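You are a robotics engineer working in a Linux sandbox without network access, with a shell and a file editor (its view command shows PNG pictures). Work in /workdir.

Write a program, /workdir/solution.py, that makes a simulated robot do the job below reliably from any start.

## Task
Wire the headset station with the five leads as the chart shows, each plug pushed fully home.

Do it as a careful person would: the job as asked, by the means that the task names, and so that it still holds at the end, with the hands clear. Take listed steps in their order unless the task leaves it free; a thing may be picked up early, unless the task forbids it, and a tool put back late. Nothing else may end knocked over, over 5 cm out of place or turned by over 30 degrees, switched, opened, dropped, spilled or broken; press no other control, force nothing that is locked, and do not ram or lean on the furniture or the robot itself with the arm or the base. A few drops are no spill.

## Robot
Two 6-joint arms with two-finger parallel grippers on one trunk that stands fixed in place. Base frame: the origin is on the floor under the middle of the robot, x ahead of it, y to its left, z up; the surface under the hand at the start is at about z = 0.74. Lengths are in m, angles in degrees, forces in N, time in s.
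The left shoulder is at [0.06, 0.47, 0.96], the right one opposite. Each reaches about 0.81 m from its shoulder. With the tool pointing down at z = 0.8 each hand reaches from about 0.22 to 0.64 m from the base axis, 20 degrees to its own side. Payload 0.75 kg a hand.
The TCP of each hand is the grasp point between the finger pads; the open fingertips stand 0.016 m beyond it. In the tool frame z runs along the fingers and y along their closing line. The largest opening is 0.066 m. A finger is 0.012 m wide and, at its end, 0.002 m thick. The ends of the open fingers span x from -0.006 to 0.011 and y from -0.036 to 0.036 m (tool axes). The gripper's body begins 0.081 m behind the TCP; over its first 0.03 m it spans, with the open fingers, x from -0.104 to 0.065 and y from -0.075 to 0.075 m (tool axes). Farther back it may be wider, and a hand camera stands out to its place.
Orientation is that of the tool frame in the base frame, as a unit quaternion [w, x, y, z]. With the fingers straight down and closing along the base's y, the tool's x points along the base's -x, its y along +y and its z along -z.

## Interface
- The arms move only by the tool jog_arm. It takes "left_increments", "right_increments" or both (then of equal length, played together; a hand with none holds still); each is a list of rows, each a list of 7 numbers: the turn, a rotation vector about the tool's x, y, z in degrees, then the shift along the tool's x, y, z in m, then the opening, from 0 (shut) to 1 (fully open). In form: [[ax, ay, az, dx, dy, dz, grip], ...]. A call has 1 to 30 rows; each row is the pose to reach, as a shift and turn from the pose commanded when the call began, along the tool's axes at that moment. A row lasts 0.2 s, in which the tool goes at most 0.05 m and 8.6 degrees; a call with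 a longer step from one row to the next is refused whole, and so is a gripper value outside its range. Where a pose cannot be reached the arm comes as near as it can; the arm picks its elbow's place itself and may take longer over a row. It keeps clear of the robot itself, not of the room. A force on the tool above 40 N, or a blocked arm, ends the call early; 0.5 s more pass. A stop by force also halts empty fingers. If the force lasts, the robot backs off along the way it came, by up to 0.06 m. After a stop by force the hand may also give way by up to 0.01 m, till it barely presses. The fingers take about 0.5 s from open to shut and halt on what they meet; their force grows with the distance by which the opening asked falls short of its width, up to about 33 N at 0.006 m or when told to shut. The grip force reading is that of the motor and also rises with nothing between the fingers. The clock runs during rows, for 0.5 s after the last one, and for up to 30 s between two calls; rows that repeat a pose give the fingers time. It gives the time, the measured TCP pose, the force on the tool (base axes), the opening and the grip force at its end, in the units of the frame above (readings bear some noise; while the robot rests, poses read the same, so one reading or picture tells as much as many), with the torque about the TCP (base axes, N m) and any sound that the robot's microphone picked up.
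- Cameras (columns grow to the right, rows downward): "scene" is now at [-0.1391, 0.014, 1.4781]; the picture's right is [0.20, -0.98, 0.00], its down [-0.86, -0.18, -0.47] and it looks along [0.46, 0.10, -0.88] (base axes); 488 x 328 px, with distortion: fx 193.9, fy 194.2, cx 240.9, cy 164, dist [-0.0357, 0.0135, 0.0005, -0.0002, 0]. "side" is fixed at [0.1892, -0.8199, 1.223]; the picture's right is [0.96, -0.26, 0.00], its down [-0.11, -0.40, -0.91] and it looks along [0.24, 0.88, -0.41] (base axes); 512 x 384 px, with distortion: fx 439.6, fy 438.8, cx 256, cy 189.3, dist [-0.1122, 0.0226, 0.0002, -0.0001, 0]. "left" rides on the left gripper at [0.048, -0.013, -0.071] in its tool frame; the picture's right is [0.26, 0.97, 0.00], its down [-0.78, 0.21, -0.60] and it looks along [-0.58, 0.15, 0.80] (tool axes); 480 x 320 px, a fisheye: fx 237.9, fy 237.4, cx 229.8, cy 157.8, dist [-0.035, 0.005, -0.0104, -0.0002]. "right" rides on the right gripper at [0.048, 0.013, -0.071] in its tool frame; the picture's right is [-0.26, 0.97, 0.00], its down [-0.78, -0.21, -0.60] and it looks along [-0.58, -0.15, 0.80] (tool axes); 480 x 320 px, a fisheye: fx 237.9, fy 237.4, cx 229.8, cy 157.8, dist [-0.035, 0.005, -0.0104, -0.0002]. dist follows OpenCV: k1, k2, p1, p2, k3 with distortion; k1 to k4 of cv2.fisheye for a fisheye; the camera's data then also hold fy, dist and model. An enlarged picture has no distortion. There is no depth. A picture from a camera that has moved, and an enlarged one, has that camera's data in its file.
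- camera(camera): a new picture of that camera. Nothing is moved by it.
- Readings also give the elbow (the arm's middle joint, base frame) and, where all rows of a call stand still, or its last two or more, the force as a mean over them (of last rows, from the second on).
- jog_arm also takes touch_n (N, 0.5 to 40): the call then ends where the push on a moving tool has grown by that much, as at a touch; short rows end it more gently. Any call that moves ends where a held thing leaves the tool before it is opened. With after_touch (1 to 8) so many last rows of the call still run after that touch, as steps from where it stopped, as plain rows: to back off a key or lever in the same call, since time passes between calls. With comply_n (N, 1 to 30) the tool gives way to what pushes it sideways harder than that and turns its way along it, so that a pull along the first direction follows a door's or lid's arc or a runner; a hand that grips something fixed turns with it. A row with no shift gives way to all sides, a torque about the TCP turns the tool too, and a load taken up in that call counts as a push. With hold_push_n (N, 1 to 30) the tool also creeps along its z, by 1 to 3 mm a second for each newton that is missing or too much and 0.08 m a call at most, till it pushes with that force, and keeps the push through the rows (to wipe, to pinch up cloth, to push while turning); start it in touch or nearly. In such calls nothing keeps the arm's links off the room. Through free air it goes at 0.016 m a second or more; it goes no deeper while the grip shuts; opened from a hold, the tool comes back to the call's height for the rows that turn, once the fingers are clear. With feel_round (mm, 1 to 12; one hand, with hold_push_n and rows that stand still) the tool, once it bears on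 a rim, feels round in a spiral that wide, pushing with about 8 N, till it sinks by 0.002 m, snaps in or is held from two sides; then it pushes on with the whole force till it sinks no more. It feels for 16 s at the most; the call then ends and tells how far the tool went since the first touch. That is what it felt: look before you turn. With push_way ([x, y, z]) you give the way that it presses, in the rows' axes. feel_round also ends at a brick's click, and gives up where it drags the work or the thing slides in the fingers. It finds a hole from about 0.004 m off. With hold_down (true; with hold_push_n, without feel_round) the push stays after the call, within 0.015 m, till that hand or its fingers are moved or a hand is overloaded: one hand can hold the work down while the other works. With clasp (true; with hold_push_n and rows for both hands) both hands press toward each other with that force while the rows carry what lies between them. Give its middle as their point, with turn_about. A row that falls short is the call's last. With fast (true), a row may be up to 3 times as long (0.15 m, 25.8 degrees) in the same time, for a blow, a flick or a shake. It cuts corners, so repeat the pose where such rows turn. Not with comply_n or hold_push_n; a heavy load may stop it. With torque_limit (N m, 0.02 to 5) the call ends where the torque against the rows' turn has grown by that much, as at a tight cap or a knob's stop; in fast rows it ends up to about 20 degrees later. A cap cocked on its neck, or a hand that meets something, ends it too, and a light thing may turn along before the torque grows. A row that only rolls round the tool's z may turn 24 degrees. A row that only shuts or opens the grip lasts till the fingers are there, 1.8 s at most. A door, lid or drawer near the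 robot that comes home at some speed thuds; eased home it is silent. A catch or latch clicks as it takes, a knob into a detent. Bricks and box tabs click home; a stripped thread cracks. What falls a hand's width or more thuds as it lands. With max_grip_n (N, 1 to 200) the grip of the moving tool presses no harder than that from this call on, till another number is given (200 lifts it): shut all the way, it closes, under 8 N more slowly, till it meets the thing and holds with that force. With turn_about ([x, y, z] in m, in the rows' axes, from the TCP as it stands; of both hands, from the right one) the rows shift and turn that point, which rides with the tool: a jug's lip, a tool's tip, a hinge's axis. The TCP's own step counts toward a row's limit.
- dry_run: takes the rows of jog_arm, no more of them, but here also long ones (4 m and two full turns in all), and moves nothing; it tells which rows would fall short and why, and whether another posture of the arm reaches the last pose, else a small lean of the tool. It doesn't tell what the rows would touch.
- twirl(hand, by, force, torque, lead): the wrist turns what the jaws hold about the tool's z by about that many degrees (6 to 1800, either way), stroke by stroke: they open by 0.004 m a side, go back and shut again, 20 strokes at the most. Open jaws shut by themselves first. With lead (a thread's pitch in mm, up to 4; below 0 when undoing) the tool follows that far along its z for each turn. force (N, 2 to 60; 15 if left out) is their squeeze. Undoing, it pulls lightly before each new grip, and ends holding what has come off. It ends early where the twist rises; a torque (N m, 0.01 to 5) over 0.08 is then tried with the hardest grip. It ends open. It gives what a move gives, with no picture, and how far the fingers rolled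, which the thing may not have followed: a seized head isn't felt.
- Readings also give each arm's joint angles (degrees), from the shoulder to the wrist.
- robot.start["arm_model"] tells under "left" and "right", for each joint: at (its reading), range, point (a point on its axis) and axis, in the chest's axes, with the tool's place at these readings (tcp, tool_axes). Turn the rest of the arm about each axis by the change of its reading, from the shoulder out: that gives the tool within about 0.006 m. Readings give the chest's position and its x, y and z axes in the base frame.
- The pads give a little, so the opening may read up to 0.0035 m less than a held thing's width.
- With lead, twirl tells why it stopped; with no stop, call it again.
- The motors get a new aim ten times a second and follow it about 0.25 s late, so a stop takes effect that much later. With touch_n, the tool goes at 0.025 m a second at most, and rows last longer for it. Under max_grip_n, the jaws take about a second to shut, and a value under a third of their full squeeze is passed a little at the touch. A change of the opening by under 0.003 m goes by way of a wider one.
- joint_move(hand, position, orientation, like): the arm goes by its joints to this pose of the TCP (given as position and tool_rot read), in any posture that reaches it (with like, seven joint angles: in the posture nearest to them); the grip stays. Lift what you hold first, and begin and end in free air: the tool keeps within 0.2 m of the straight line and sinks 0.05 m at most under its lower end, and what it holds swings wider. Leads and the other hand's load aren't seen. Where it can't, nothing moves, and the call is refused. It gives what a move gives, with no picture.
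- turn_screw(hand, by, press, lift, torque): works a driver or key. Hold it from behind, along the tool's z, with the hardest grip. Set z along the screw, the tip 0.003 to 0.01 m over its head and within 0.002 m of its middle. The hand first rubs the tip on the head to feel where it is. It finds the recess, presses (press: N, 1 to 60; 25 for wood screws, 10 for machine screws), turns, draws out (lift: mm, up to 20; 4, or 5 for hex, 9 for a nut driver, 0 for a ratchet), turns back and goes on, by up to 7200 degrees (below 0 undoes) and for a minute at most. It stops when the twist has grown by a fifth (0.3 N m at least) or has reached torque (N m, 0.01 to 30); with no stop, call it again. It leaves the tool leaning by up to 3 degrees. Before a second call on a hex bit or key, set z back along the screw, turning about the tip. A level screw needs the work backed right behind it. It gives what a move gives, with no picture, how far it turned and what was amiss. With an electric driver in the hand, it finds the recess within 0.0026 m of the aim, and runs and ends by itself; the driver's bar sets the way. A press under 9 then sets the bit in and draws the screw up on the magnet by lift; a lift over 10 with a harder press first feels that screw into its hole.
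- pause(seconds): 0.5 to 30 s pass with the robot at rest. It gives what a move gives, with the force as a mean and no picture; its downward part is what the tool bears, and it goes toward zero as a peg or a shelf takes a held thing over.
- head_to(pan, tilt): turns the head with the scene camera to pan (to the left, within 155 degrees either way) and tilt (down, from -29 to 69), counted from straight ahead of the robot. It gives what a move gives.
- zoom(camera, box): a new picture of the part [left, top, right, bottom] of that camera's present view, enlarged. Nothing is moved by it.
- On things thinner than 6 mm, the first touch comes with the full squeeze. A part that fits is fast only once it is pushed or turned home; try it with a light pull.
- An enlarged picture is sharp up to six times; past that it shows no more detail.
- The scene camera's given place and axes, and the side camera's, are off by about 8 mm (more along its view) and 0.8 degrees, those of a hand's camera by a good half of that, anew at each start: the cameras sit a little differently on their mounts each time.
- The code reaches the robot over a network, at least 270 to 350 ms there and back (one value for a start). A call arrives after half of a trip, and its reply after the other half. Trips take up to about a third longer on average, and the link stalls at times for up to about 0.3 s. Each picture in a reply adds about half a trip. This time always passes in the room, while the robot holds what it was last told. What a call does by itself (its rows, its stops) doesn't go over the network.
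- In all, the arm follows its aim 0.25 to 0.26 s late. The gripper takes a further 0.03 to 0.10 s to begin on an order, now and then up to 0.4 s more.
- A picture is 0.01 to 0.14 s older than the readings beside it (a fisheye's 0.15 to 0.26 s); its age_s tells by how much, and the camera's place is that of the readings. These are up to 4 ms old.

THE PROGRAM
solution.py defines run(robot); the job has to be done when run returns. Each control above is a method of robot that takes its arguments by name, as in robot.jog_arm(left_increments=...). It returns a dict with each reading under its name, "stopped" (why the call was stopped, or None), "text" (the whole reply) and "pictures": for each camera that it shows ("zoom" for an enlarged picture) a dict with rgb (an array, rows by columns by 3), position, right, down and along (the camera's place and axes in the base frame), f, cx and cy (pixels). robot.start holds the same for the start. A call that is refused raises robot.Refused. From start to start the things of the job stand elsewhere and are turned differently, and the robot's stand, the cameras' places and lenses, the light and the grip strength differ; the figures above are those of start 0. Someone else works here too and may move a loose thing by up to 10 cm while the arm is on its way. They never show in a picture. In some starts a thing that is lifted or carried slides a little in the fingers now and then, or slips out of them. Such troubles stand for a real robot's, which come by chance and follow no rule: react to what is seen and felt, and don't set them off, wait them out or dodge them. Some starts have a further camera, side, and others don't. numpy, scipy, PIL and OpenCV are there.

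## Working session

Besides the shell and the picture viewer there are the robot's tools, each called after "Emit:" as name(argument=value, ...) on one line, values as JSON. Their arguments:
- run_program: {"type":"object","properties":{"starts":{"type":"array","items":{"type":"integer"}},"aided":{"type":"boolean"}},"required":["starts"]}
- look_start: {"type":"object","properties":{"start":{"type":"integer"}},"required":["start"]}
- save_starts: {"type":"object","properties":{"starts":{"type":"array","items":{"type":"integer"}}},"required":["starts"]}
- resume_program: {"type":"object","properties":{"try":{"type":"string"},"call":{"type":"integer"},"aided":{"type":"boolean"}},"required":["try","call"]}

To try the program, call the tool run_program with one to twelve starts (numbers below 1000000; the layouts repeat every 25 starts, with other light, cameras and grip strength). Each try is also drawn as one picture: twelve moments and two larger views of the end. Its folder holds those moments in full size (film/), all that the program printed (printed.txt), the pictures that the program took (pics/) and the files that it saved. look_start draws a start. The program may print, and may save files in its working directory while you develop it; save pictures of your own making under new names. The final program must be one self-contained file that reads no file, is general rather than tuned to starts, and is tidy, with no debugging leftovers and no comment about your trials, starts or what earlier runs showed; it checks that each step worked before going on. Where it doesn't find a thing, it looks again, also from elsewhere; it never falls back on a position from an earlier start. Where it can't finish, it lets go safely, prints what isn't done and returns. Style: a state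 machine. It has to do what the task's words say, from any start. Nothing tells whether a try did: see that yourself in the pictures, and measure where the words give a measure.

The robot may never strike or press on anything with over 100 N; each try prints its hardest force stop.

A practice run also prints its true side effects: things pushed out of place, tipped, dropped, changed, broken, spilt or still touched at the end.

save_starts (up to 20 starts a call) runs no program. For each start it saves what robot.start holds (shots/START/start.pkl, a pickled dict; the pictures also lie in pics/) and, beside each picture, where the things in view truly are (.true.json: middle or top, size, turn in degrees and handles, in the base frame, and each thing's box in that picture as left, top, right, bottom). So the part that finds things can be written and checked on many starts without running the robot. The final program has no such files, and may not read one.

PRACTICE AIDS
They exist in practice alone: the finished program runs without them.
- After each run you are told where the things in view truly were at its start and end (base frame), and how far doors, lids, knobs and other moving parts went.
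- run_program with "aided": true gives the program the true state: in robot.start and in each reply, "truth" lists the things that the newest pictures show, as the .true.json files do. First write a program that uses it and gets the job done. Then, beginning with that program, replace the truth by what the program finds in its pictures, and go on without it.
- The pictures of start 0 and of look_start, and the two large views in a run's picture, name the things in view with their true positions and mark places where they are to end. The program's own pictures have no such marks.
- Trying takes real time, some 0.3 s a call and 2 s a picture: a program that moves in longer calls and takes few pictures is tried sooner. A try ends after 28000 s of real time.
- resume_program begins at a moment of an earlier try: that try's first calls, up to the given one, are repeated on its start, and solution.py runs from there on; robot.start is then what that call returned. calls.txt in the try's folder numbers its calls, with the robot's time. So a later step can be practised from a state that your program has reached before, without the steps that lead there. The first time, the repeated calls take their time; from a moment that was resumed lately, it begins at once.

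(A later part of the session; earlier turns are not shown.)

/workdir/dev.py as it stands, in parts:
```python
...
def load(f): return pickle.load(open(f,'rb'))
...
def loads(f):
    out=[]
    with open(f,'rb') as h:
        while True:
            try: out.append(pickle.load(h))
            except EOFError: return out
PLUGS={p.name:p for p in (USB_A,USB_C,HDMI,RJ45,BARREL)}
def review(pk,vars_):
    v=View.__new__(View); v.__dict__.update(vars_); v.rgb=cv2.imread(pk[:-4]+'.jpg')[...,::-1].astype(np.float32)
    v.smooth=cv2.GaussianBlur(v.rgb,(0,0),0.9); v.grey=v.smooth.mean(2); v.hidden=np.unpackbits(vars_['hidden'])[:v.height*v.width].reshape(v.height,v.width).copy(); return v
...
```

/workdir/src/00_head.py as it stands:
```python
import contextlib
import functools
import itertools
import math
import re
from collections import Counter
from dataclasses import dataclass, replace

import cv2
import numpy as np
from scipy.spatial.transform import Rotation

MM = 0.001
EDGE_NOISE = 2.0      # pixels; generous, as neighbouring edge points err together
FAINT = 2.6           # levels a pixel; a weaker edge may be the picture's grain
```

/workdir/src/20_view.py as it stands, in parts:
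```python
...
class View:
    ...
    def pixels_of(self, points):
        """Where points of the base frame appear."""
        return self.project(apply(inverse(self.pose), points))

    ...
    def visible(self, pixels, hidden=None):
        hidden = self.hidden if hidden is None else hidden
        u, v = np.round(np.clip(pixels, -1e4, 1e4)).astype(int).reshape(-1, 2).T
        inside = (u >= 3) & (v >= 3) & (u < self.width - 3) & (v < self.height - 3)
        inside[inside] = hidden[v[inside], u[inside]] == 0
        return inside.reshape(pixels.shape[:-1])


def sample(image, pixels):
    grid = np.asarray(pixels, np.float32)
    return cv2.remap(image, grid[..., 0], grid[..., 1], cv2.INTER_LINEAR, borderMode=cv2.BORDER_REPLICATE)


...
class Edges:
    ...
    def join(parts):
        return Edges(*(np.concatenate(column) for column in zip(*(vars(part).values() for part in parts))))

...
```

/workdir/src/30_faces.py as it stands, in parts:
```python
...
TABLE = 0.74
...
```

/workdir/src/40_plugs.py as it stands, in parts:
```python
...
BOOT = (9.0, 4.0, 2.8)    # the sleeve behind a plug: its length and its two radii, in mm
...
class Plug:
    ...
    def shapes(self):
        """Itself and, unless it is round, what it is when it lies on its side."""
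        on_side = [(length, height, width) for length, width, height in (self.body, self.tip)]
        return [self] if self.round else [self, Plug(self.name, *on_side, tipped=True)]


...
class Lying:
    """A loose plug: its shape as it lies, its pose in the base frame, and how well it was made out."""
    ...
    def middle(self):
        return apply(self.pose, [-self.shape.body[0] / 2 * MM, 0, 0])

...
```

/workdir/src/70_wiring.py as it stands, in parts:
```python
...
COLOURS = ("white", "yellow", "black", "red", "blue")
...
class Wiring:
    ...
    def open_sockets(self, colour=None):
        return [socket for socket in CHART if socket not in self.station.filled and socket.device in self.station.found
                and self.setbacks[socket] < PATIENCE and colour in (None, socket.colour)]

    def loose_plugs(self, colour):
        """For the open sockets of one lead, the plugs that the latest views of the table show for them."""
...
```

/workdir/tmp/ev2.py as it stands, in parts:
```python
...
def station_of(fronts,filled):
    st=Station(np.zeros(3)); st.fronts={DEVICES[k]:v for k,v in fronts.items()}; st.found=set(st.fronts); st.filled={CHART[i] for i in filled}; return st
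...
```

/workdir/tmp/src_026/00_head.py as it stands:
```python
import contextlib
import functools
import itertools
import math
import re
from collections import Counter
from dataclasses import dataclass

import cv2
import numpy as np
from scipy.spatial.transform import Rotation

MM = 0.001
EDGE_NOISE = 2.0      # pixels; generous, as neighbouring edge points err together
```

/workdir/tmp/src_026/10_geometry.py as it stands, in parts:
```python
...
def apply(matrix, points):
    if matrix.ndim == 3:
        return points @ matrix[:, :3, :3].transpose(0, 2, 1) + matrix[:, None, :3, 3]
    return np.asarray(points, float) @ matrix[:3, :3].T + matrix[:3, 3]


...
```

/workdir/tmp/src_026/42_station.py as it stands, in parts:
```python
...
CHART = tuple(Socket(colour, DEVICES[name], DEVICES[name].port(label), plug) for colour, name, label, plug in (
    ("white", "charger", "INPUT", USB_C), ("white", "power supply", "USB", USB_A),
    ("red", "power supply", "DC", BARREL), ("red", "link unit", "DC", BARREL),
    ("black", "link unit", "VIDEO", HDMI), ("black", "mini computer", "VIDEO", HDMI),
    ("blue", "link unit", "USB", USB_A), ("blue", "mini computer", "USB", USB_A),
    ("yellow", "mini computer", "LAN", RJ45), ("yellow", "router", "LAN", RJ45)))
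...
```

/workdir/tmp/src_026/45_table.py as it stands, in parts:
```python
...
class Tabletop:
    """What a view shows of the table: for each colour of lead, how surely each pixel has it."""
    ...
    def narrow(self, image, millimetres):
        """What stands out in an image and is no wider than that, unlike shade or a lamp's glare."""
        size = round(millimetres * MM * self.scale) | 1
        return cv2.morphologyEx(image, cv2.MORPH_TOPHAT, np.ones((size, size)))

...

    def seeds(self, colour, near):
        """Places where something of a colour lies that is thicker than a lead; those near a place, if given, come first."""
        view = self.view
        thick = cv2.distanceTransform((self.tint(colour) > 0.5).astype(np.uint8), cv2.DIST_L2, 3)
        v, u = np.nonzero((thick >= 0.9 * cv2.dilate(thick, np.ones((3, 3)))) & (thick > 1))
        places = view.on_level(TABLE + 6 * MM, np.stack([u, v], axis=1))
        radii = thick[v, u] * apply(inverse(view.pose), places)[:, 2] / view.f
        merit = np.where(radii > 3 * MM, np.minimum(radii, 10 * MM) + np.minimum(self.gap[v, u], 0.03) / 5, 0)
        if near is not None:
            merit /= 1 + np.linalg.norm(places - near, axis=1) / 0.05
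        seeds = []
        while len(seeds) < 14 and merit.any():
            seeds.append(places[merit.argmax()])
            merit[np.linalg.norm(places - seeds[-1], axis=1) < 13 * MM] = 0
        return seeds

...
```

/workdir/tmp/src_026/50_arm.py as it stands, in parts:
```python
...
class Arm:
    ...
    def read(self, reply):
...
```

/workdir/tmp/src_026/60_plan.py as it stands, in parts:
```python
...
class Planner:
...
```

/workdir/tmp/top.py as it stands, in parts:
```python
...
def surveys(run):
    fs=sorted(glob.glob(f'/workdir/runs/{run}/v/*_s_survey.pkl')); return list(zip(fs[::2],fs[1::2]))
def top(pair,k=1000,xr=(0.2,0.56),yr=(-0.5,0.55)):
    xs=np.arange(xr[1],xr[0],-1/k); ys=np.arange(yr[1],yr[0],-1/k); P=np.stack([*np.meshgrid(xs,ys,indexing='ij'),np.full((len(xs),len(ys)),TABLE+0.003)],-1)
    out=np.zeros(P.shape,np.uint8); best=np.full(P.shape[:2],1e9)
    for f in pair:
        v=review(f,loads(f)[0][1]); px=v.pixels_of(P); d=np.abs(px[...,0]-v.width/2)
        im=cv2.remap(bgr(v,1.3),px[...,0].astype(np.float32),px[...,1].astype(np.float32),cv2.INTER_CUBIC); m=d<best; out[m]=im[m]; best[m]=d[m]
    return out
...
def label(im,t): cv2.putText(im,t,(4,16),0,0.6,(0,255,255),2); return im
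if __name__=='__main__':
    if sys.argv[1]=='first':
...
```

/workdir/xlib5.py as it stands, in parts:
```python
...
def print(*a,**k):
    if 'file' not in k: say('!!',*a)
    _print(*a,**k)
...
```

View /workdir/tmp/m.png

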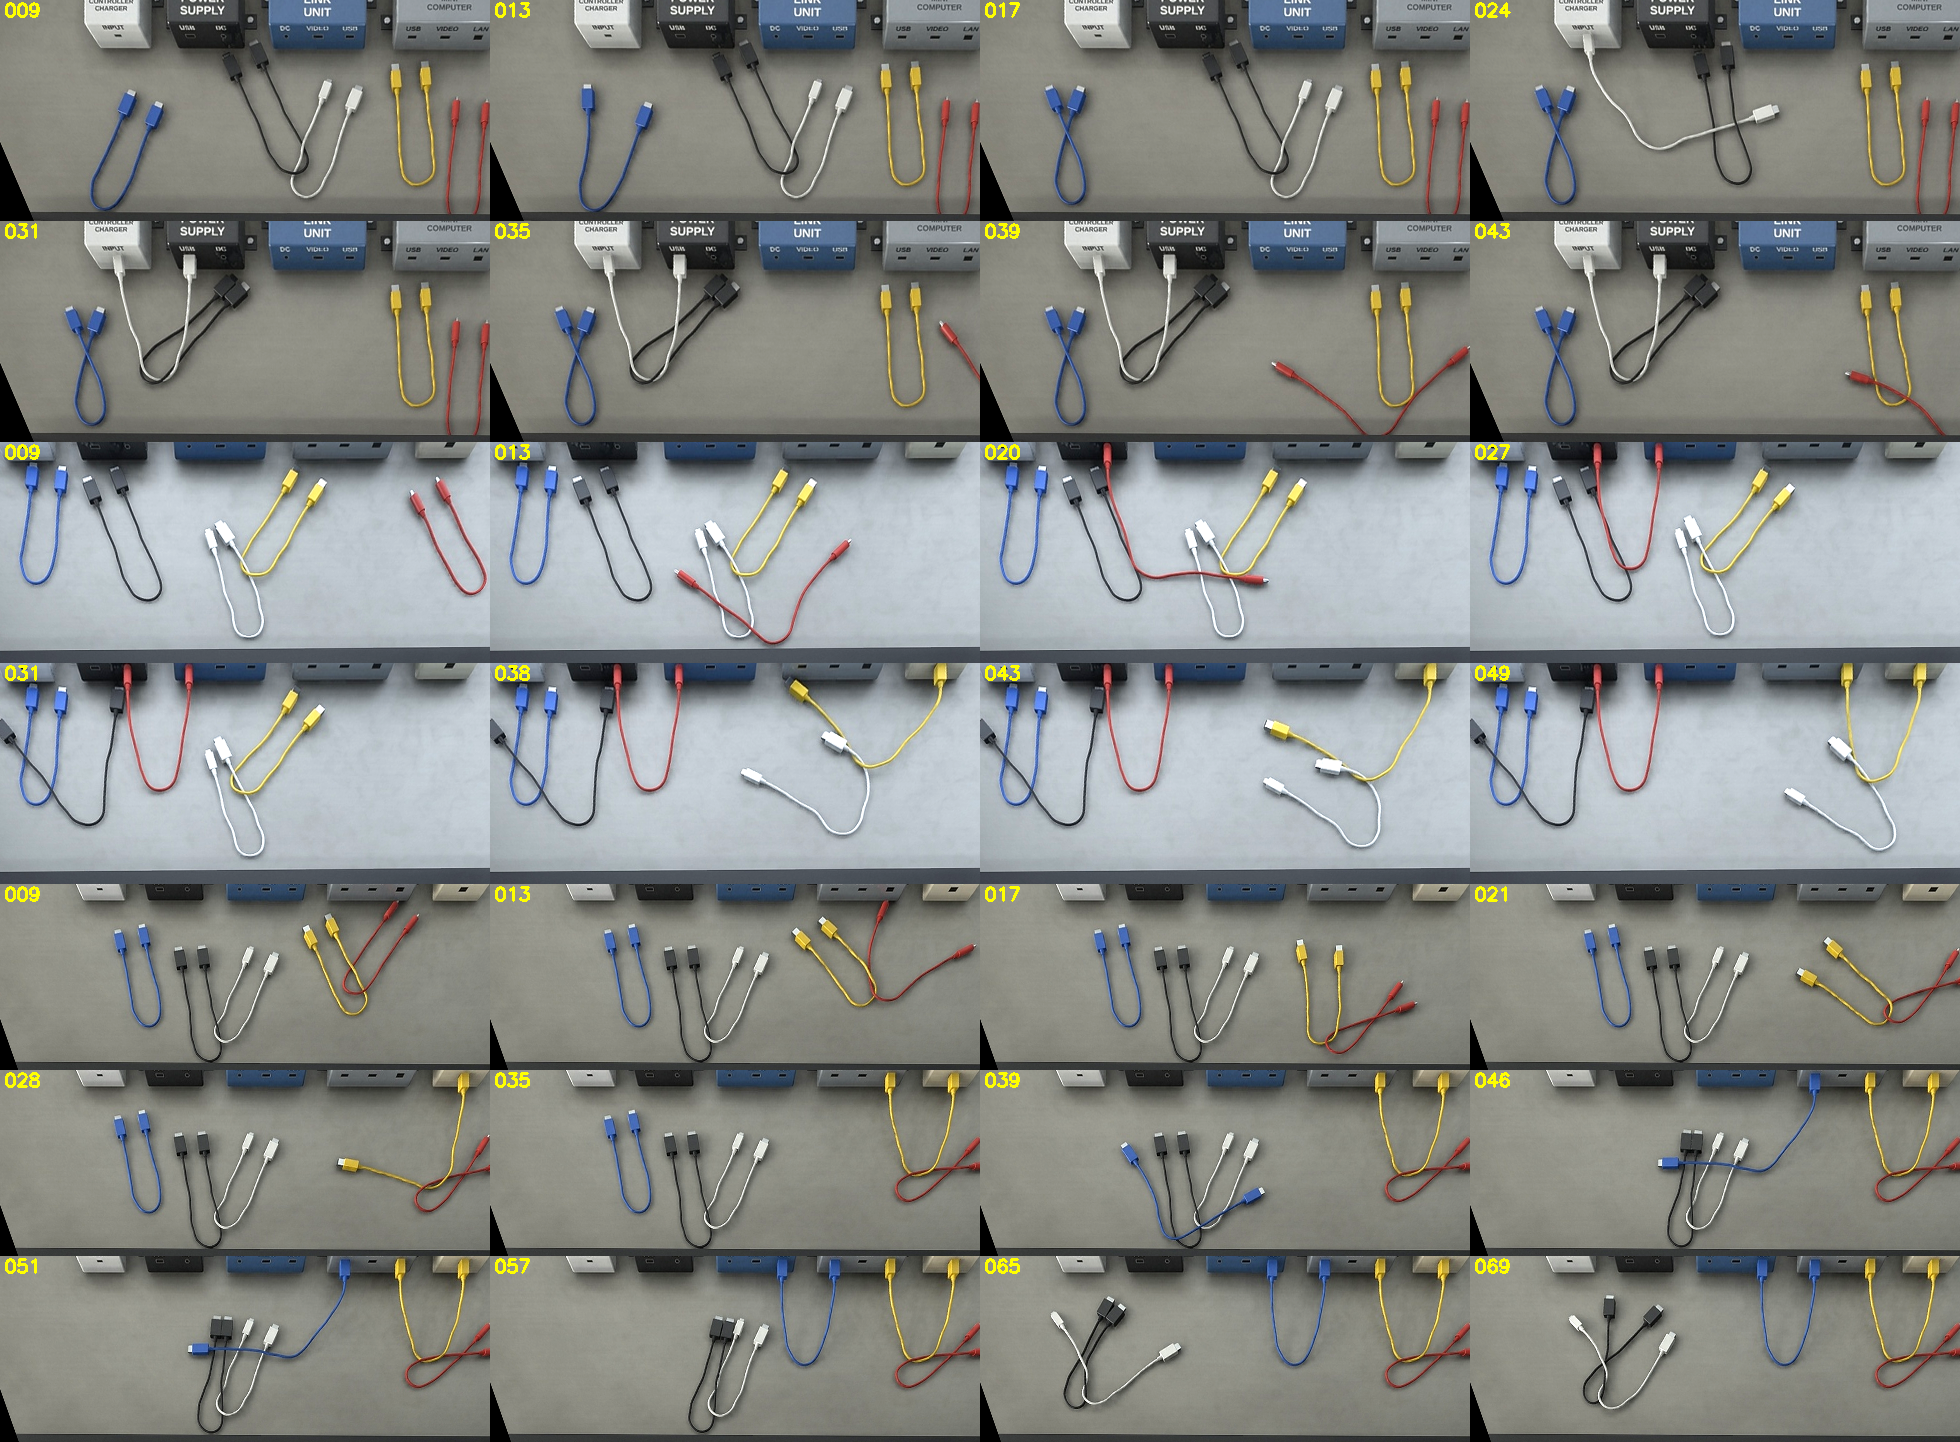

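```bash
cd /workdir
cat > src/47_leads.py <<'EOF'
# ---------------------------------------------------------------------------------------------
# Following the leads, to find those that are hooked through each other
# ---------------------------------------------------------------------------------------------

GRID = 1.5 * MM
PLATFORM_EDGE = 0.222     # nearer to the robot than this, the head can't see the table
ELBOW_ROOM = 0.042        # between the middles of plugs that are put down side by side


@dataclass
class Course:
    """A loose lead: its plugs, the points that it runs through, and how plainly it shows at each."""
    plugs: dict
    points: np.ndarray
    plain: np.ndarray


def cheapest_way(cost, start, end):
    """The flat indices of the cheapest way through a grid of costs, from one cell to another."""
    index, steps = np.arange(cost.size).reshape(cost.shape), []
    for one, other, length in ((index[1:], index[:-1], 1), (index[:, 1:], index[:, :-1], 1),
                               (index[1:, 1:], index[:-1, :-1], 1.41), (index[1:, :-1], index[:-1, 1:], 1.41)):
        steps.append(np.stack([length * (cost.flat[one] + cost.flat[other]), one, other]).reshape(3, -1))
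    weights, *cells = np.hstack(steps)
    graph = sparse.csr_matrix((weights, np.array(cells, int)), (cost.size, cost.size))
    _, onward = sparse.csgraph.dijkstra(graph, False, end, True)
    way = [start]
    while way[-1] != end:
        way.append(onward[way[-1]])
    return way


def courses(tables, loose):
    """The course of each lead of which both plugs are in sight."""
    ys = [lying.middle[1] for lying in loose.values()] or [0]
    grid = np.meshgrid(np.arange(PLATFORM_EDGE - 0.004, 0.54, GRID), np.arange(min(ys) - 0.15, max(ys) + 0.15, GRID), TABLE + 3 * MM)
    places = np.concatenate(grid, axis=2)
    plain = {colour: np.max([table.strands_at(colour, places) for table in tables], axis=0) for colour in tables[0].tints}
    bare = 1 - np.max(list(plain.values()), axis=0)
    places, found = places.reshape(-1, 3), {}
    for colour, own in plain.items():
        plugs = {socket: lying for socket, lying in loose.items() if socket.colour == colour}
        if len(plugs) == 2:
            cost = np.where(grid[0][..., 0] < PLATFORM_EDGE, 4, 1 + (1 - own) ** 2 * (14 + 60 * bare))
            ends = [apply(lying.pose, [-(lying.shape.body[0] + BOOT[0]) * MM, 0, 0]) for lying in plugs.values()]
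            way = cheapest_way(cost, *(np.linalg.norm(places - end, axis=1).argmin() for end in ends))
            found[colour] = Course(plugs, places[way], own.flat[way])
    return found


def crossings(one, other):
    """Where two leads cross, each place with the lead that lies on top there."""
    apart = np.linalg.norm(one.points[:, None] - other.points, axis=2)
    count, labels = cv2.connectedComponents((apart < 1.5 * GRID).astype(np.uint8))
    found = []
    for label in range(1, count):
        indices = np.nonzero(labels == label)
        plain = [course.plain[own].min() for course, own in zip((one, other), indices)]
        if abs(plain[0] - plain[1]) > 0.25:
            found.append((one.points[indices[0]].mean(axis=0), one if plain[0] > plain[1] else other))
    return found
EOF
python3 - <<'EOF'
p='/workdir/src/00_head.py'; s=open(p).read()
s=s.replace("from scipy.spatial","from scipy import sparse\nfrom scipy.spatial"); open(p,'w').write(s)
p='/workdir/src/45_table.py'; s=open(p).read()
s=s.replace('''    def seeds(self''','''    def strands_at(self, colour, places):
        """The same, from 0 to 1, at places on the table; it is highest along the middle of a lead."""
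        pixels = self.view.pixels_of(places)
        strands = cv2.GaussianBlur(self.narrow(self.tints[colour], 10).clip(0, 1), (0, 0), 0.8 * MM * self.scale)
        return sample(strands, pixels) * self.view.visible(pixels)

    def seeds(self'''); open(p,'w').write(s)
EOF
cat > tmp/ev7.py <<'EOF'
import sys; sys.path.insert(0,'/workdir/tmp')
from top import *
from ev2 import station_of
from types import SimpleNamespace as NS
from multiprocessing import Pool
BGR={'blue':(255,255,0),'black':(0,255,0),'white':(255,0,255),'yellow':(255,0,0),'red':(255,255,255)}
def scene(pair):
    recs=[loads(f)[0] for f in pair]; st=station_of(*recs[0][2][:2])
    tabs=[Tabletop(review(f,r[1]),st,r[2][2]) for f,r in zip(pair,recs)]
    W=Wiring.__new__(Wiring); W.station=st; W.setbacks=Counter(); W.mirages=[]; W.planner=Planner(st); W.planner.tables=tabs
    cache='/workdir/tmp/cache/'+pair[0][14:].replace('/','_')
    if os.path.exists(cache): loose={CHART[i]:Lying(PLUGS[n].shapes()[t],P,s) for i,n,t,P,s in load(cache)}
    else:
        loose={s:l for c in COLOURS if W.open_sockets(c) for s,l in W.loose_plugs(c).items()}
        os.makedirs('/workdir/tmp/cache',exist_ok=True); pickle.dump([(CHART.index(s),l.shape.name,int(l.shape.tipped),l.pose,l.score) for s,l in loose.items()],open(cache,'wb'))
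    return W,tabs,loose
def one(arg):
    run,k=arg; pair=surveys(run)[k]; W,tabs,loose=scene(pair); t0=time.time(); C=courses(tabs,loose); dt=time.time()-t0
    K=760; im=top(pair,K,yr=(-0.4,0.47)); px=lambda p:(int((0.47-p[1])*K),int((0.56-p[0])*K))
    for c,co in C.items():
        for p in co.points[::3]: cv2.circle(im,px(p),0,BGR[c],-1)
    txt=''
    for a,b in itertools.combinations(C,2):
        X=crossings(C[a],C[b])
        if X: txt+=f' {a}/{b}: '+','.join('%s(%.0f %.0f)'%(a if t is C[a] else b,*p[:2]*1000) for p,t in X)
        for p,t in X: cv2.circle(im,px(p),6,BGR[a if t is C[a] else b],1)
    print(run,k,'%.1fs'%dt,'len',[round(float(np.linalg.norm(np.diff(c.points,axis=0),axis=1).sum()),2) for c in C.values()],txt,flush=True)
    return label(im,run)
if __name__=='__main__':
    runs=[f.split('/')[-1] for pat in sys.argv[1].split(',') for f in sorted(glob.glob('/workdir/runs/'+pat))]
    ks=list(map(int,sys.argv[2:])) or [0]
    with Pool(2) as p: ims=p.map(one,[(r,k) for r in runs for k in ks if k<len(surveys(r))],1)
    grid(ims[:15],3)
EOF
export OMP_NUM_THREADS=1 OPENBLAS_NUM_THREADS=1; time python3 tmp/ev7.py '027*,025*,026*,023*,021*'
```

```text
027_start2 0 0.4s len [0.33, 0.34, 0.34, 0.35, 0.38]  red/yellow: yellow(402 -232),red(355 -255) white/black: black(289 31),white(258 24)
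027_start0 0 0.4s len [0.3, 0.34, 0.32, 0.34, 0.06] 
027_start23 0 0.4s len [0.3, 0.34, 0.08, 0.33, 0.38]  white/black: black(298 133),white(272 116)
027_start24 0 0.3s len [0.34, 0.31, 0.33, 0.35, 0.39]  white/black: white(325 56),black(278 73)
027_start4 0 0.4s len [0.32, 0.35, 0.33, 0.35, 0.36] 
027_start48 0 0.3s len [0.29, 0.34, 0.33, 0.33, 0.38]  white/black: black(301 132),white(276 113)
027_start73 0 0.3s len [0.29, 0.35, 0.33, 0.33, 0.38]  white/black: black(294 132),white(271 115)
027_start7 0 0.4s len [0.34, 0.35, 0.08, 0.35, 0.38] 
025_start10 0 0.4s len [0.34, 0.29, 0.06, 0.35, 0.41] 
025_start11 0 0.4s len [0.33, 0.34, 0.06, 0.07, 0.82] 
025_start13 0 0.4s len [0.33, 0.33, 0.09, 0.33, 0.38] 
025_start12 0 0.4s len [0.33, 0.35, 0.08, 0.33, 0.39] 
025_start4 0 0.4s len [0.31, 0.35, 0.33, 0.35, 0.36] 
025_start15 0 0.4s len [0.34, 0.35, 0.35, 0.35, 0.39] 
025_start8 0 0.3s len [0.34, 0.35, 0.08, 0.34, 0.35] 
025_start9 0 0.4s len [0.29, 0.32, 0.33, 0.36, 0.37] 
026_start16 0 0.3s len [0.33, 0.28, 0.33, 0.35, 0.39] 
026_start17 0 0.3s len [0.34, 0.35, 0.3, 0.36, 0.38] 
026_start18 0 0.4s len [0.34, 0.34, 0.08, 0.34, 0.4] 
026_start19 0 0.4s len [0.26, 0.35, 0.34, 0.34, 0.4] 
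026_start20 0 0.4s len [0.32, 0.34, 0.07, 0.34, 0.39] 
026_start21 0 0.3s len [0.29, 0.34, 0.08, 0.35, 0.39] 
026_start22 0 0.3s len [0.33, 0.34, 0.33, 0.36, 0.37]  yellow/white: yellow(377 23),yellow(302 36)
026_start23 0 0.3s len [0.29, 0.34, 0.08, 0.33, 0.38]  white/black: black(298 134),white(272 117)
023_start1 0 0.4s len [0.34, 0.34, 0.08, 0.35, 0.39] 
023_start14 0 0.3s len [0.33, 0.33, 0.07, 0.33, 0.37] 
023_start2 0 0.3s len [0.33, 0.34, 0.06, 0.34, 0.38]  white/black: black(288 29),white(258 22)
023_start7 0 0.4s len [0.34, 0.14, 0.06, 0.34, 0.38] 
021_start0 0 0.3s len [0.3, 0.34, 0.32, 0.34, 0.05] 
021_start3 0 0.3s len [0.34, 0.35, 0.33, 0.31, 0.39]  yellow/white: yellow(285 71),yellow(247 62)
021_start5 0 0.3s len [0.32, 0.35, 0.28, 0.34, 0.39] 
021_start6 0 0.4s len [0.33, 0.35, 0.08, 0.34, 0.4] 
real	2m13.690s
user	3m59.460s
sys	0m24.365s
```

```bash
cd /workdir; ls; wc -l src/*.py; cat src/47_leads.py; cat tmp/ev7.py
```

```text
an1.py
an2.py
dev.py
exp.py
exp_std.py
facecal.py
fingercal.py
glyphs_dev.py
kin_test.py
mkexp.sh
mont.py
pics
plugcal.py
pushes.py
runs
seg.py
shots
silcal.py
solution.py
src
start0
summ.py
tmp
tools.py
xlib.py
xlib2.py
xlib3.py
xlib4.py
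xlib5.py
    17 src/00_head.py
    82 src/10_geometry.py
    78 src/15_kinematics.py
   186 src/20_view.py
    19 src/25_glyphs.py
   175 src/30_faces.py
    39 src/35_hand.py
   130 src/40_plugs.py
   110 src/42_station.py
   214 src/45_table.py
    61 src/47_leads.py
   142 src/50_arm.py
    67 src/55_cameras.py
   185 src/60_plan.py
   562 src/70_wiring.py
     2 src/90_run.py
  2069 total
# ---------------------------------------------------------------------------------------------
# Following the leads, to find those that are hooked through each other
# ---------------------------------------------------------------------------------------------

GRID = 1.5 * MM
PLATFORM_EDGE = 0.222     # nearer to the robot than this, the head can't see the table
ELBOW_ROOM = 0.042        # between the middles of plugs that are put down side by side


@dataclass
class Course:
    """A loose lead: its plugs, the points that it runs through, and how plainly it shows at each."""
    plugs: dict
    points: np.ndarray
    plain: np.ndarray


def cheapest_way(cost, start, end):
    """The flat indices of the cheapest way through a grid of costs, from one cell to another."""
    index, steps = np.arange(cost.size).reshape(cost.shape), []
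    for one, other, length in ((index[1:], index[:-1], 1), (index[:, 1:], index[:, :-1], 1),
                               (index[1:, 1:], index[:-1, :-1], 1.41), (index[1:, :-1], index[:-1, 1:], 1.41)):
        steps.append(np.stack([length * (cost.flat[one] + cost.flat[other]), one, other]).reshape(3, -1))
    weights, *cells = np.hstack(steps)
    graph = sparse.csr_matrix((weights, np.array(cells, int)), (cost.size, cost.size))
    _, onward = sparse.csgraph.dijkstra(graph, False, end, True)
    way = [start]
    while way[-1] != end:
        way.append(onward[way[-1]])
    return way


def courses(tables, loose):
    """The course of each lead of which both plugs are in sight."""
    ys = [lying.middle[1] for lying in loose.values()] or [0]
    grid = np.meshgrid(np.arange(PLATFORM_EDGE - 0.004, 0.54, GRID), np.arange(min(ys) - 0.15, max(ys) + 0.15, GRID), TABLE + 3 * MM)
    places = np.concatenate(grid, axis=2)
    plain = {colour: np.max([table.strands_at(colour, places) for table in tables], axis=0) for colour in tables[0].tints}
    bare = 1 - np.max(list(plain.values()), axis=0)
    places, found = places.reshape(-1, 3), {}
    for colour, own in plain.items():
        plugs = {socket: lying for socket, lying in loose.items() if socket.colour == colour}
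        if len(plugs) == 2:
            cost = np.where(grid[0][..., 0] < PLATFORM_EDGE, 4, 1 + (1 - own) ** 2 * (14 + 60 * bare))
            ends = [apply(lying.pose, [-(lying.shape.body[0] + BOOT[0]) * MM, 0, 0]) for lying in plugs.values()]
            way = cheapest_way(cost, *(np.linalg.norm(places - end, axis=1).argmin() for end in ends))
            found[colour] = Course(plugs, places[way], own.flat[way])
    return found


def crossings(one, other):
    """Where two leads cross, each place with the lead that lies on top there."""
    apart = np.linalg.norm(one.points[:, None] - other.points, axis=2)
    count, labels = cv2.connectedComponents((apart < 1.5 * GRID).astype(np.uint8))
    found = []
    for label in range(1, count):
        indices = np.nonzero(labels == label)
        plain = [course.plain[own].min() for course, own in zip((one, other), indices)]
        if abs(plain[0] - plain[1]) > 0.25:
            found.append((one.points[indices[0]].mean(axis=0), one if plain[0] > plain[1] else other))
    return found
import sys; sys.path.insert(0,'/workdir/tmp')
from top import *
from ev2 import station_of
from types import SimpleNamespace as NS
from multiprocessing import Pool
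BGR={'blue':(255,255,0),'black':(0,255,0),'white':(255,0,255),'yellow':(255,0,0),'red':(255,255,255)}
def scene(pair):
    recs=[loads(f)[0] for f in pair]; st=station_of(*recs[0][2][:2])
    tabs=[Tabletop(review(f,r[1]),st,r[2][2]) for f,r in zip(pair,recs)]
    W=Wiring.__new__(Wiring); W.station=st; W.setbacks=Counter(); W.mirages=[]; W.planner=Planner(st); W.planner.tables=tabs
    cache='/workdir/tmp/cache/'+pair[0][14:].replace('/','_')
    if os.path.exists(cache): loose={CHART[i]:Lying(PLUGS[n].shapes()[t],P,s) for i,n,t,P,s in load(cache)}
    else:
        loose={s:l for c in COLOURS if W.open_sockets(c) for s,l in W.loose_plugs(c).items()}
        os.makedirs('/workdir/tmp/cache',exist_ok=True); pickle.dump([(CHART.index(s),l.shape.name,int(l.shape.tipped),l.pose,l.score) for s,l in loose.items()],open(cache,'wb'))
    return W,tabs,loose
def one(arg):
    run,k=arg; pair=surveys(run)[k]; W,tabs,loose=scene(pair); t0=time.time(); C=courses(tabs,loose); dt=time.time()-t0
    K=760; im=top(pair,K,yr=(-0.4,0.47)); px=lambda p:(int((0.47-p[1])*K),int((0.56-p[0])*K))
    for c,co in C.items():
        for p in co.points[::3]: cv2.circle(im,px(p),0,BGR[c],-1)
    txt=''
    for a,b in itertools.combinations(C,2):
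        X=crossings(C[a],C[b])
        if X: txt+=f' {a}/{b}: '+','.join('%s(%.0f %.0f)'%(a if t is C[a] else b,*p[:2]*1000) for p,t in X)
        for p,t in X: cv2.circle(im,px(p),6,BGR[a if t is C[a] else b],1)
    print(run,k,'%.1fs'%dt,'len',[round(float(np.linalg.norm(np.diff(c.points,axis=0),axis=1).sum()),2) for c in C.values()],txt,flush=True)
    return label(im,run)
if __name__=='__main__':
    runs=[f.split('/')[-1] for pat in sys.argv[1].split(',') for f in sorted(glob.glob('/workdir/runs/'+pat))]
    ks=list(map(int,sys.argv[2:])) or [0]
    with Pool(2) as p: ims=p.map(one,[(r,k) for r in runs for k in ks if k<len(surveys(r))],1)
    grid(ims[:15],3)
```

```bash
cd /workdir; cat src/00_head.py src/45_table.py
```

```text
import contextlib
import functools
import itertools
import math
import re
from collections import Counter
from dataclasses import dataclass, replace

import cv2
import numpy as np
from scipy import sparse
from scipy.spatial.transform import Rotation

MM = 0.001
EDGE_NOISE = 2.0      # pixels; generous, as neighbouring edge points err together
FAINT = 2.6           # levels a pixel; a weaker edge may be the picture's grain

@functools.cache
def plug_probes(plug):
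    """Points of a lying plug, from its middle: on its body, along its lead, clear of it, ahead of it."""
    length, width, height = np.array(plug.body) * [0.5, 0.5, 0.5 if not plug.round else 0.2]
    body = np.vstack([box(np.linspace(2.5 - length, length - 2.5, 5), (1.5 - width, 0, width - 1.5), [height - 0.5]),
                      box((7 - length, length - 7), (2 - width, width - 2), [3 - height])])
    lead = np.vstack([box([-length - back], np.array([-1, 0, 1]) * max(back / 9, 1.3), [1]) for back in (6, 10, 14, 19, 25, 31)])
    ahead = box(length + plug.tip[0] + np.array([2, 5, 8, 11]), (-1.3, 0, 1.3), [0])
    beside = np.vstack([box(np.linspace(2 - length, length - 2, 4), [width + 3], (-height, height)),
                        box((-length - 4, -length - 8), [7.5], (-height, height)),
                        box([length + 3.5], [width - 1], (-height, height))])
    clear = np.vstack([beside, beside * [1, -1, 1]])
    return [(points * MM).astype(np.float32) for points in (body, lead, clear, ahead)]


def plug_score(body, lead, clear, ahead):
    """How well the tints at the probes agree with a plug, from 0 to 1; a row for each pose."""
    level = np.maximum(np.median(body, axis=1, keepdims=True), 1.0)

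    def share(values, gain):
        return np.minimum(gain * values / level, 1).mean(axis=1)

    lead, ahead = (values.reshape(len(values), -1, 3).max(axis=2) for values in (lead, ahead))
    sides = [share(side, 1) for side in np.split(clear.reshape(len(clear), -1, 2).min(axis=2), 2, axis=1)]
    crowded = 0.75 * np.minimum(*sides) + 0.25 * np.maximum(*sides)
    return share(body, 1.4) ** 2 * (0.4 + 0.6 * share(lead, 1.6)) - crowded - 0.15 * share(ahead, 1.6)


class Tabletop:
    """What a view shows of the table: for each colour of lead, how surely each pixel has it."""

    def __init__(self, view, station, nearest):
        """Nearest: the least x at which the view shows the table."""
        self.view, self.station = view, station
        places = view.on_level(TABLE)
        solids = [apply(inverse(view.pose), solid) for solid in station.solids()]
        hidden = view.hidden | view.covered([solid for solid in solids if solid[:, 2].min() > 0.01], 2)
        self.seen = (hidden == 0) & (places[..., 0] > nearest) & station.faces(places)
        self.seen[[0, -1]] = self.seen[:, [0, -1]] = False
        self.gap = station.gap(places).astype(np.float32)
        self.scale = view.f / np.linalg.norm(view.on_level(TABLE, np.array([view.width, view.height]) / 2) - view.pose[:3, 3])
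        red, green, blue = np.moveaxis(self.contrast(), -1, 0)
        light, chroma = (red + green + blue) / 3, np.maximum(np.abs(red - green), np.abs(blue - green))

        def above(value, low, high, most=1.0):
            return np.clip((value - low) / (high - low), 0, most)

        self.tints = {"blue": above(blue - red, 0.3, 0.6, 1.5),
                      "red": above(red - green, 0.3, 0.6, 1.5),
                      "yellow": above(green - blue, 0.35, 0.7, 1.5) * above(green - red, -0.6, -0.4),
                      "white": above(np.minimum(light, self.narrow(light, 45)), 0.08, 0.24, 2.5) * above(-chroma, -0.3, -0.15),
                      "black": above(-light, 0.25, 0.55, 4.0) * above(-chroma, -0.4, -0.25)}
        self.anything = (np.max(list(self.tints.values()), axis=0).clip(0, 1) * self.seen).astype(np.float32)

    def contrast(self):
        """The logarithm of each pixel's colour less that of the table, which darkens toward the devices."""
        logs, known = np.log(self.view.smooth + 6), self.seen[::4, ::4]
        if known.sum() < 20:
            return 0 * logs
        u, v = np.meshgrid(np.linspace(-0.5, 0.5, self.view.width), np.linspace(-0.5, 0.5, self.view.height))
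        terms = np.stack([1 + 0 * u, u, v, u * u, u * v, v * v, np.exp(-self.gap / 0.012), np.exp(-self.gap / 0.04)], axis=-1)
        rows, values = terms[::4, ::4][known], logs[::4, ::4][known]
        usual = np.vstack([np.median(values, axis=0), np.zeros((5, 3)), np.full((2, 3), -0.15)])
        shading, firmness = usual, np.diag([0, 1, 1, 3, 3, 3, 1, 1])
        for tolerance in (0.3, 0.2, 0.15, 0.1, 0.1):
            weight = 1 / (1 + (np.linalg.norm(values - rows @ shading, axis=1, keepdims=True) / tolerance) ** 2) ** 2
            shading = np.linalg.solve(rows.T @ (rows * weight) + firmness, rows.T @ (values * weight) + firmness @ usual)
        return (logs - terms @ shading).astype(np.float32)

    def clutter(self, points, apart_from=None):
        """For each row of points of the base frame, the share behind which a lead or plug shows."""
        anything = self.anything
        if apart_from is not None:
            own = [apply(inverse(self.view.pose) @ apart_from.pose, solid) for solid in plug_with_lead(apart_from.shape)]
            anything = anything * (1 - self.view.covered(own, max(0.6 * MM * self.view.f / own[0][0, 2], 1)))
        return sample(anything, self.view.pixels_of(points)).mean(axis=1)

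    def shows(self, points):
        return self.view.visible(self.view.pixels_of(points), ~self.seen)

    def tint(self, colour):
        return np.where(self.seen, self.tints[colour], 0.45).astype(np.float32)

    def narrow(self, image, millimetres):
        """What stands out in an image and is no wider than that, unlike shade or a lamp's glare."""
        size = round(millimetres * MM * self.scale) | 1
        return cv2.morphologyEx(image, cv2.MORPH_TOPHAT, np.ones((size, size)))

    def strands(self, colour):
        """The tint of what is as thin as a lead."""
        return self.narrow(self.tint(colour), 10) * self.seen

    def strands_at(self, colour, places):
        """The same, from 0 to 1, at places on the table; it is highest along the middle of a lead."""
        pixels = self.view.pixels_of(places)
        strands = cv2.GaussianBlur(self.narrow(self.tints[colour], 10).clip(0, 1), (0, 0), 0.8 * MM * self.scale)
        return sample(strands, pixels) * self.view.visible(pixels)

    def seeds(self, colour, near):
        """Places where something of a colour lies that is thicker than a lead; those near a place, if given, come first."""
        view = self.view
        thick = cv2.distanceTransform((self.tint(colour) > 0.5).astype(np.uint8), cv2.DIST_L2, 3)
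        v, u = np.nonzero((thick >= 0.9 * cv2.dilate(thick, np.ones((3, 3)))) & (thick > 1))
        places = view.on_level(TABLE + 6 * MM, np.stack([u, v], axis=1))
        radii = thick[v, u] * apply(inverse(view.pose), places)[:, 2] / view.f
        merit = np.where(radii > 3 * MM, np.minimum(radii, 10 * MM) + np.minimum(self.gap[v, u], 0.03) / 5, 0)
        if near is not None:
            merit /= 1 + np.linalg.norm(places - near, axis=1) / 0.05
        seeds = []
        while len(seeds) < 14 and merit.any():
            seeds.append(places[merit.argmax()])
            merit[np.linalg.norm(places - seeds[-1], axis=1) < 13 * MM] = 0
        return seeds

    def plugs(self, colour, shape, near=None):
        """The likely plugs of a colour and shape that lie on the table, best first."""
        tint, found = self.tint(colour), []
        in_the_open, strands = tint * np.clip(self.gap / 0.015 - 0.5, 0, 1), self.strands(colour)
        shifts = box(range(-14, 15, 2), range(-14, 15, 2), [shape.body[2] / 2 - 6]) * MM
        turns = turn("z", np.arange(0, 360, 6))
        for seed in self.seeds(colour, near):
            values = []
            for probes, image in zip(plug_probes(shape), (tint, strands, in_the_open, strands)):
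                pixels = self.view.pixels_of((seed + shifts)[:, None, None] + (turns @ probes.T).transpose(0, 2, 1))
                values.append(sample(image, pixels.reshape(-1, len(probes), 2)))
            behind = (seed + shifts[:, None] - 0.035 * turns[:, :, 0]).reshape(-1, 3)
            score = plug_score(*values) + np.tile(0.03 * (turns[:, 0, 0] - 1), len(shifts)) - 0.18 * shape.tipped
            score -= 0.5 * np.clip(1 - self.station.gap(behind) / 0.04, 0, 1)
            for _ in range(2):
                shift, way = divmod(int(score.argmax()), len(turns))
                middle = pose(seed + shifts[shift], turns[way])
                found.append(Lying(shape, middle @ ahead(shape.body[0] / 2), float(score.max())))
                score[np.repeat(np.linalg.norm(shifts - shifts[shift], axis=1) < 11 * MM, len(turns))] = 0
        return distinct([lying for lying in found if lying.score > 0.3])

    def stretches(self, colour):
        """Pieces of a lead that run toward the devices; those score best that have nothing beside them."""
        strands = self.strands(colour).clip(0, 1)
        v, u = np.nonzero(strands > 0.8)
        if len(u) == 0:
            return []
        places = self.view.on_level(TABLE + 3 * MM, np.stack([u, v], axis=1)[::len(u) // 1500 + 1])
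        poses = pose(places[:, None], turn("z", np.arange(-60, 61, 8))).reshape(-1, 4, 4)
        along = np.arange(-12, 13, 3)
        scores = sample(strands, self.view.pixels_of(apply(poses, box(along, (-1, 0, 1), [0]) * MM))).mean(axis=1)
        scores -= 2 * self.clutter(apply(poses, box(along, (-12, -9, -6, 6, 9, 12), [0]) * MM))
        found = []
        while scores.max() > 0.3:
            middle = poses[scores.argmax()]
            found.append(Lying(STRETCH, middle @ ahead(STRETCH.body[0] / 2), float(scores.max())))
            scores[np.linalg.norm((poses - middle)[:, :3, 3], axis=1) < 10 * MM] = 0
        return found

    def fitted(self, tint, guess, scale=0.0, change=pose()):
        """A plug fitted by its edges from a guess that is changed about its middle and shifted along the line of sight."""
        view, shape, half = self.view, guess.shape, ahead(guess.shape.body[0] / 2)
        start = inverse(view.pose) @ guess.pose @ inverse(half) @ change
        start = pose(scale * start[:3, 3]) @ start @ half
        fit = fit_plug(view, shape, start, start, spread(15, [4, 5, 15]))
        rim = outline(view, fit.pose, plug_solids(shape)[0], view.hidden, 0)
        if fit.count < 30 or len(rim.points) < 20:
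            return Lying(shape, guess.pose, 0.0)
        inside, outside = (sample(tint, view.project(apply(fit.pose, rim.points + rim.across * step * MM))[None]).mean()
                           for step in (-1.5, 2))
        middle = view.pose @ fit.pose @ inverse(half)
        lead, tip = (sample(tint, view.pixels_of(apply(middle, points)).reshape(-1, 3, 2)).max(axis=1).mean()
                     for points in plug_probes(shape)[1::2])
        pitch, roll = np.degrees(np.arcsin(middle[2, :2])) * [-1, 1]
        height = (middle[2, 3] - TABLE) / MM - shape.body[2] / 2
        odd = 0.04 * shape.tipped + 0.003 * math.hypot(pitch, roll * (not shape.round)) + 0.04 * max(abs(height - 2) - 10, 0)
        level = pose(middle[:3, 3], turn("zy", heading(middle), pitch if abs(pitch) > 7 else 0))
        return Lying(shape, level @ half, fit.share * min(0.5 + 0.7 * inside, 1) - 0.2 * outside - 0.1 * (1 - lead + tip) - odd)

    def measure(self, colour, guesses, rank):
        """The plug that ranks best of those that lie about as guessed; its score tells how well edges and colour agree."""
        tint = self.tint(colour).clip(0, 1)
        tried = [(max((self.fitted(tint, guess, scale) for scale in (-0.07, 0, 0.06)), key=rank), guess) for guess in guesses]
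        tried.sort(key=lambda pair: -rank(pair[0]) - pair[1].score / 2)
        fits = [fit for fit, _ in tried]
        changes = [pose(rotation=turn("z", 180))]
        if max(fit.score for fit in fits) < 0.75:
            changes += [pose(shift) for shift in np.vstack([box(range(-18, 19, 6), [0], [0]), box((-9, 0, 9), (-10, -5, 5, 10), [0])]) * MM]
            changes += [pose(rotation=turn("xy", *lean)) for lean in ((-22, 0), (22, 0), (0, -14), (0, 14))]
        for (fit, guess), change, scale in itertools.product(tried[:3], changes, (-0.04, 0.03)):
            fits.append(self.fitted(tint, fit if fit.score > 0.65 else guess, scale, change))
        best = max(fits, key=rank)
        return max([best, self.fitted(tint, best)], key=rank)


def distinct(found):
    """Lying plugs, best first, without those that overlap a better one."""
    best = []
    for lying in sorted(found, key=lambda lying: -lying.score):
        if not any(other.overlaps(lying) for other in best):
            best.append(lying)
    return best


def find_link_unit(view):
    """The middle of the blue case in a wide view of the table, or None."""
    places = view.on_level(TABLE + SOCKET_HEIGHT)
    near = (np.abs(places[..., 0] - 0.57) < 0.17) & (np.abs(places[..., 1]) < 0.45)
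    logs = np.log(view.smooth + 6)
    blue = logs[..., 2] - logs[..., 0]
    mask = cv2.morphologyEx(((blue > np.median(blue[near]) + 0.35) & near).astype(np.uint8), cv2.MORPH_CLOSE, np.ones((3, 3)))
    contours, _ = cv2.findContours(cv2.morphologyEx(mask, cv2.MORPH_OPEN, np.ones((3, 3))), cv2.RETR_EXTERNAL, cv2.CHAIN_APPROX_SIMPLE)
    if not contours:
        return None
    moments = cv2.moments(cv2.convexHull(max(contours, key=cv2.contourArea)))
    if moments["m00"] < 0.006 * view.f ** 2:
        return None
    return view.on_level(TABLE + SOCKET_HEIGHT, np.array([moments["m10"], moments["m01"]]) / moments["m00"])
```

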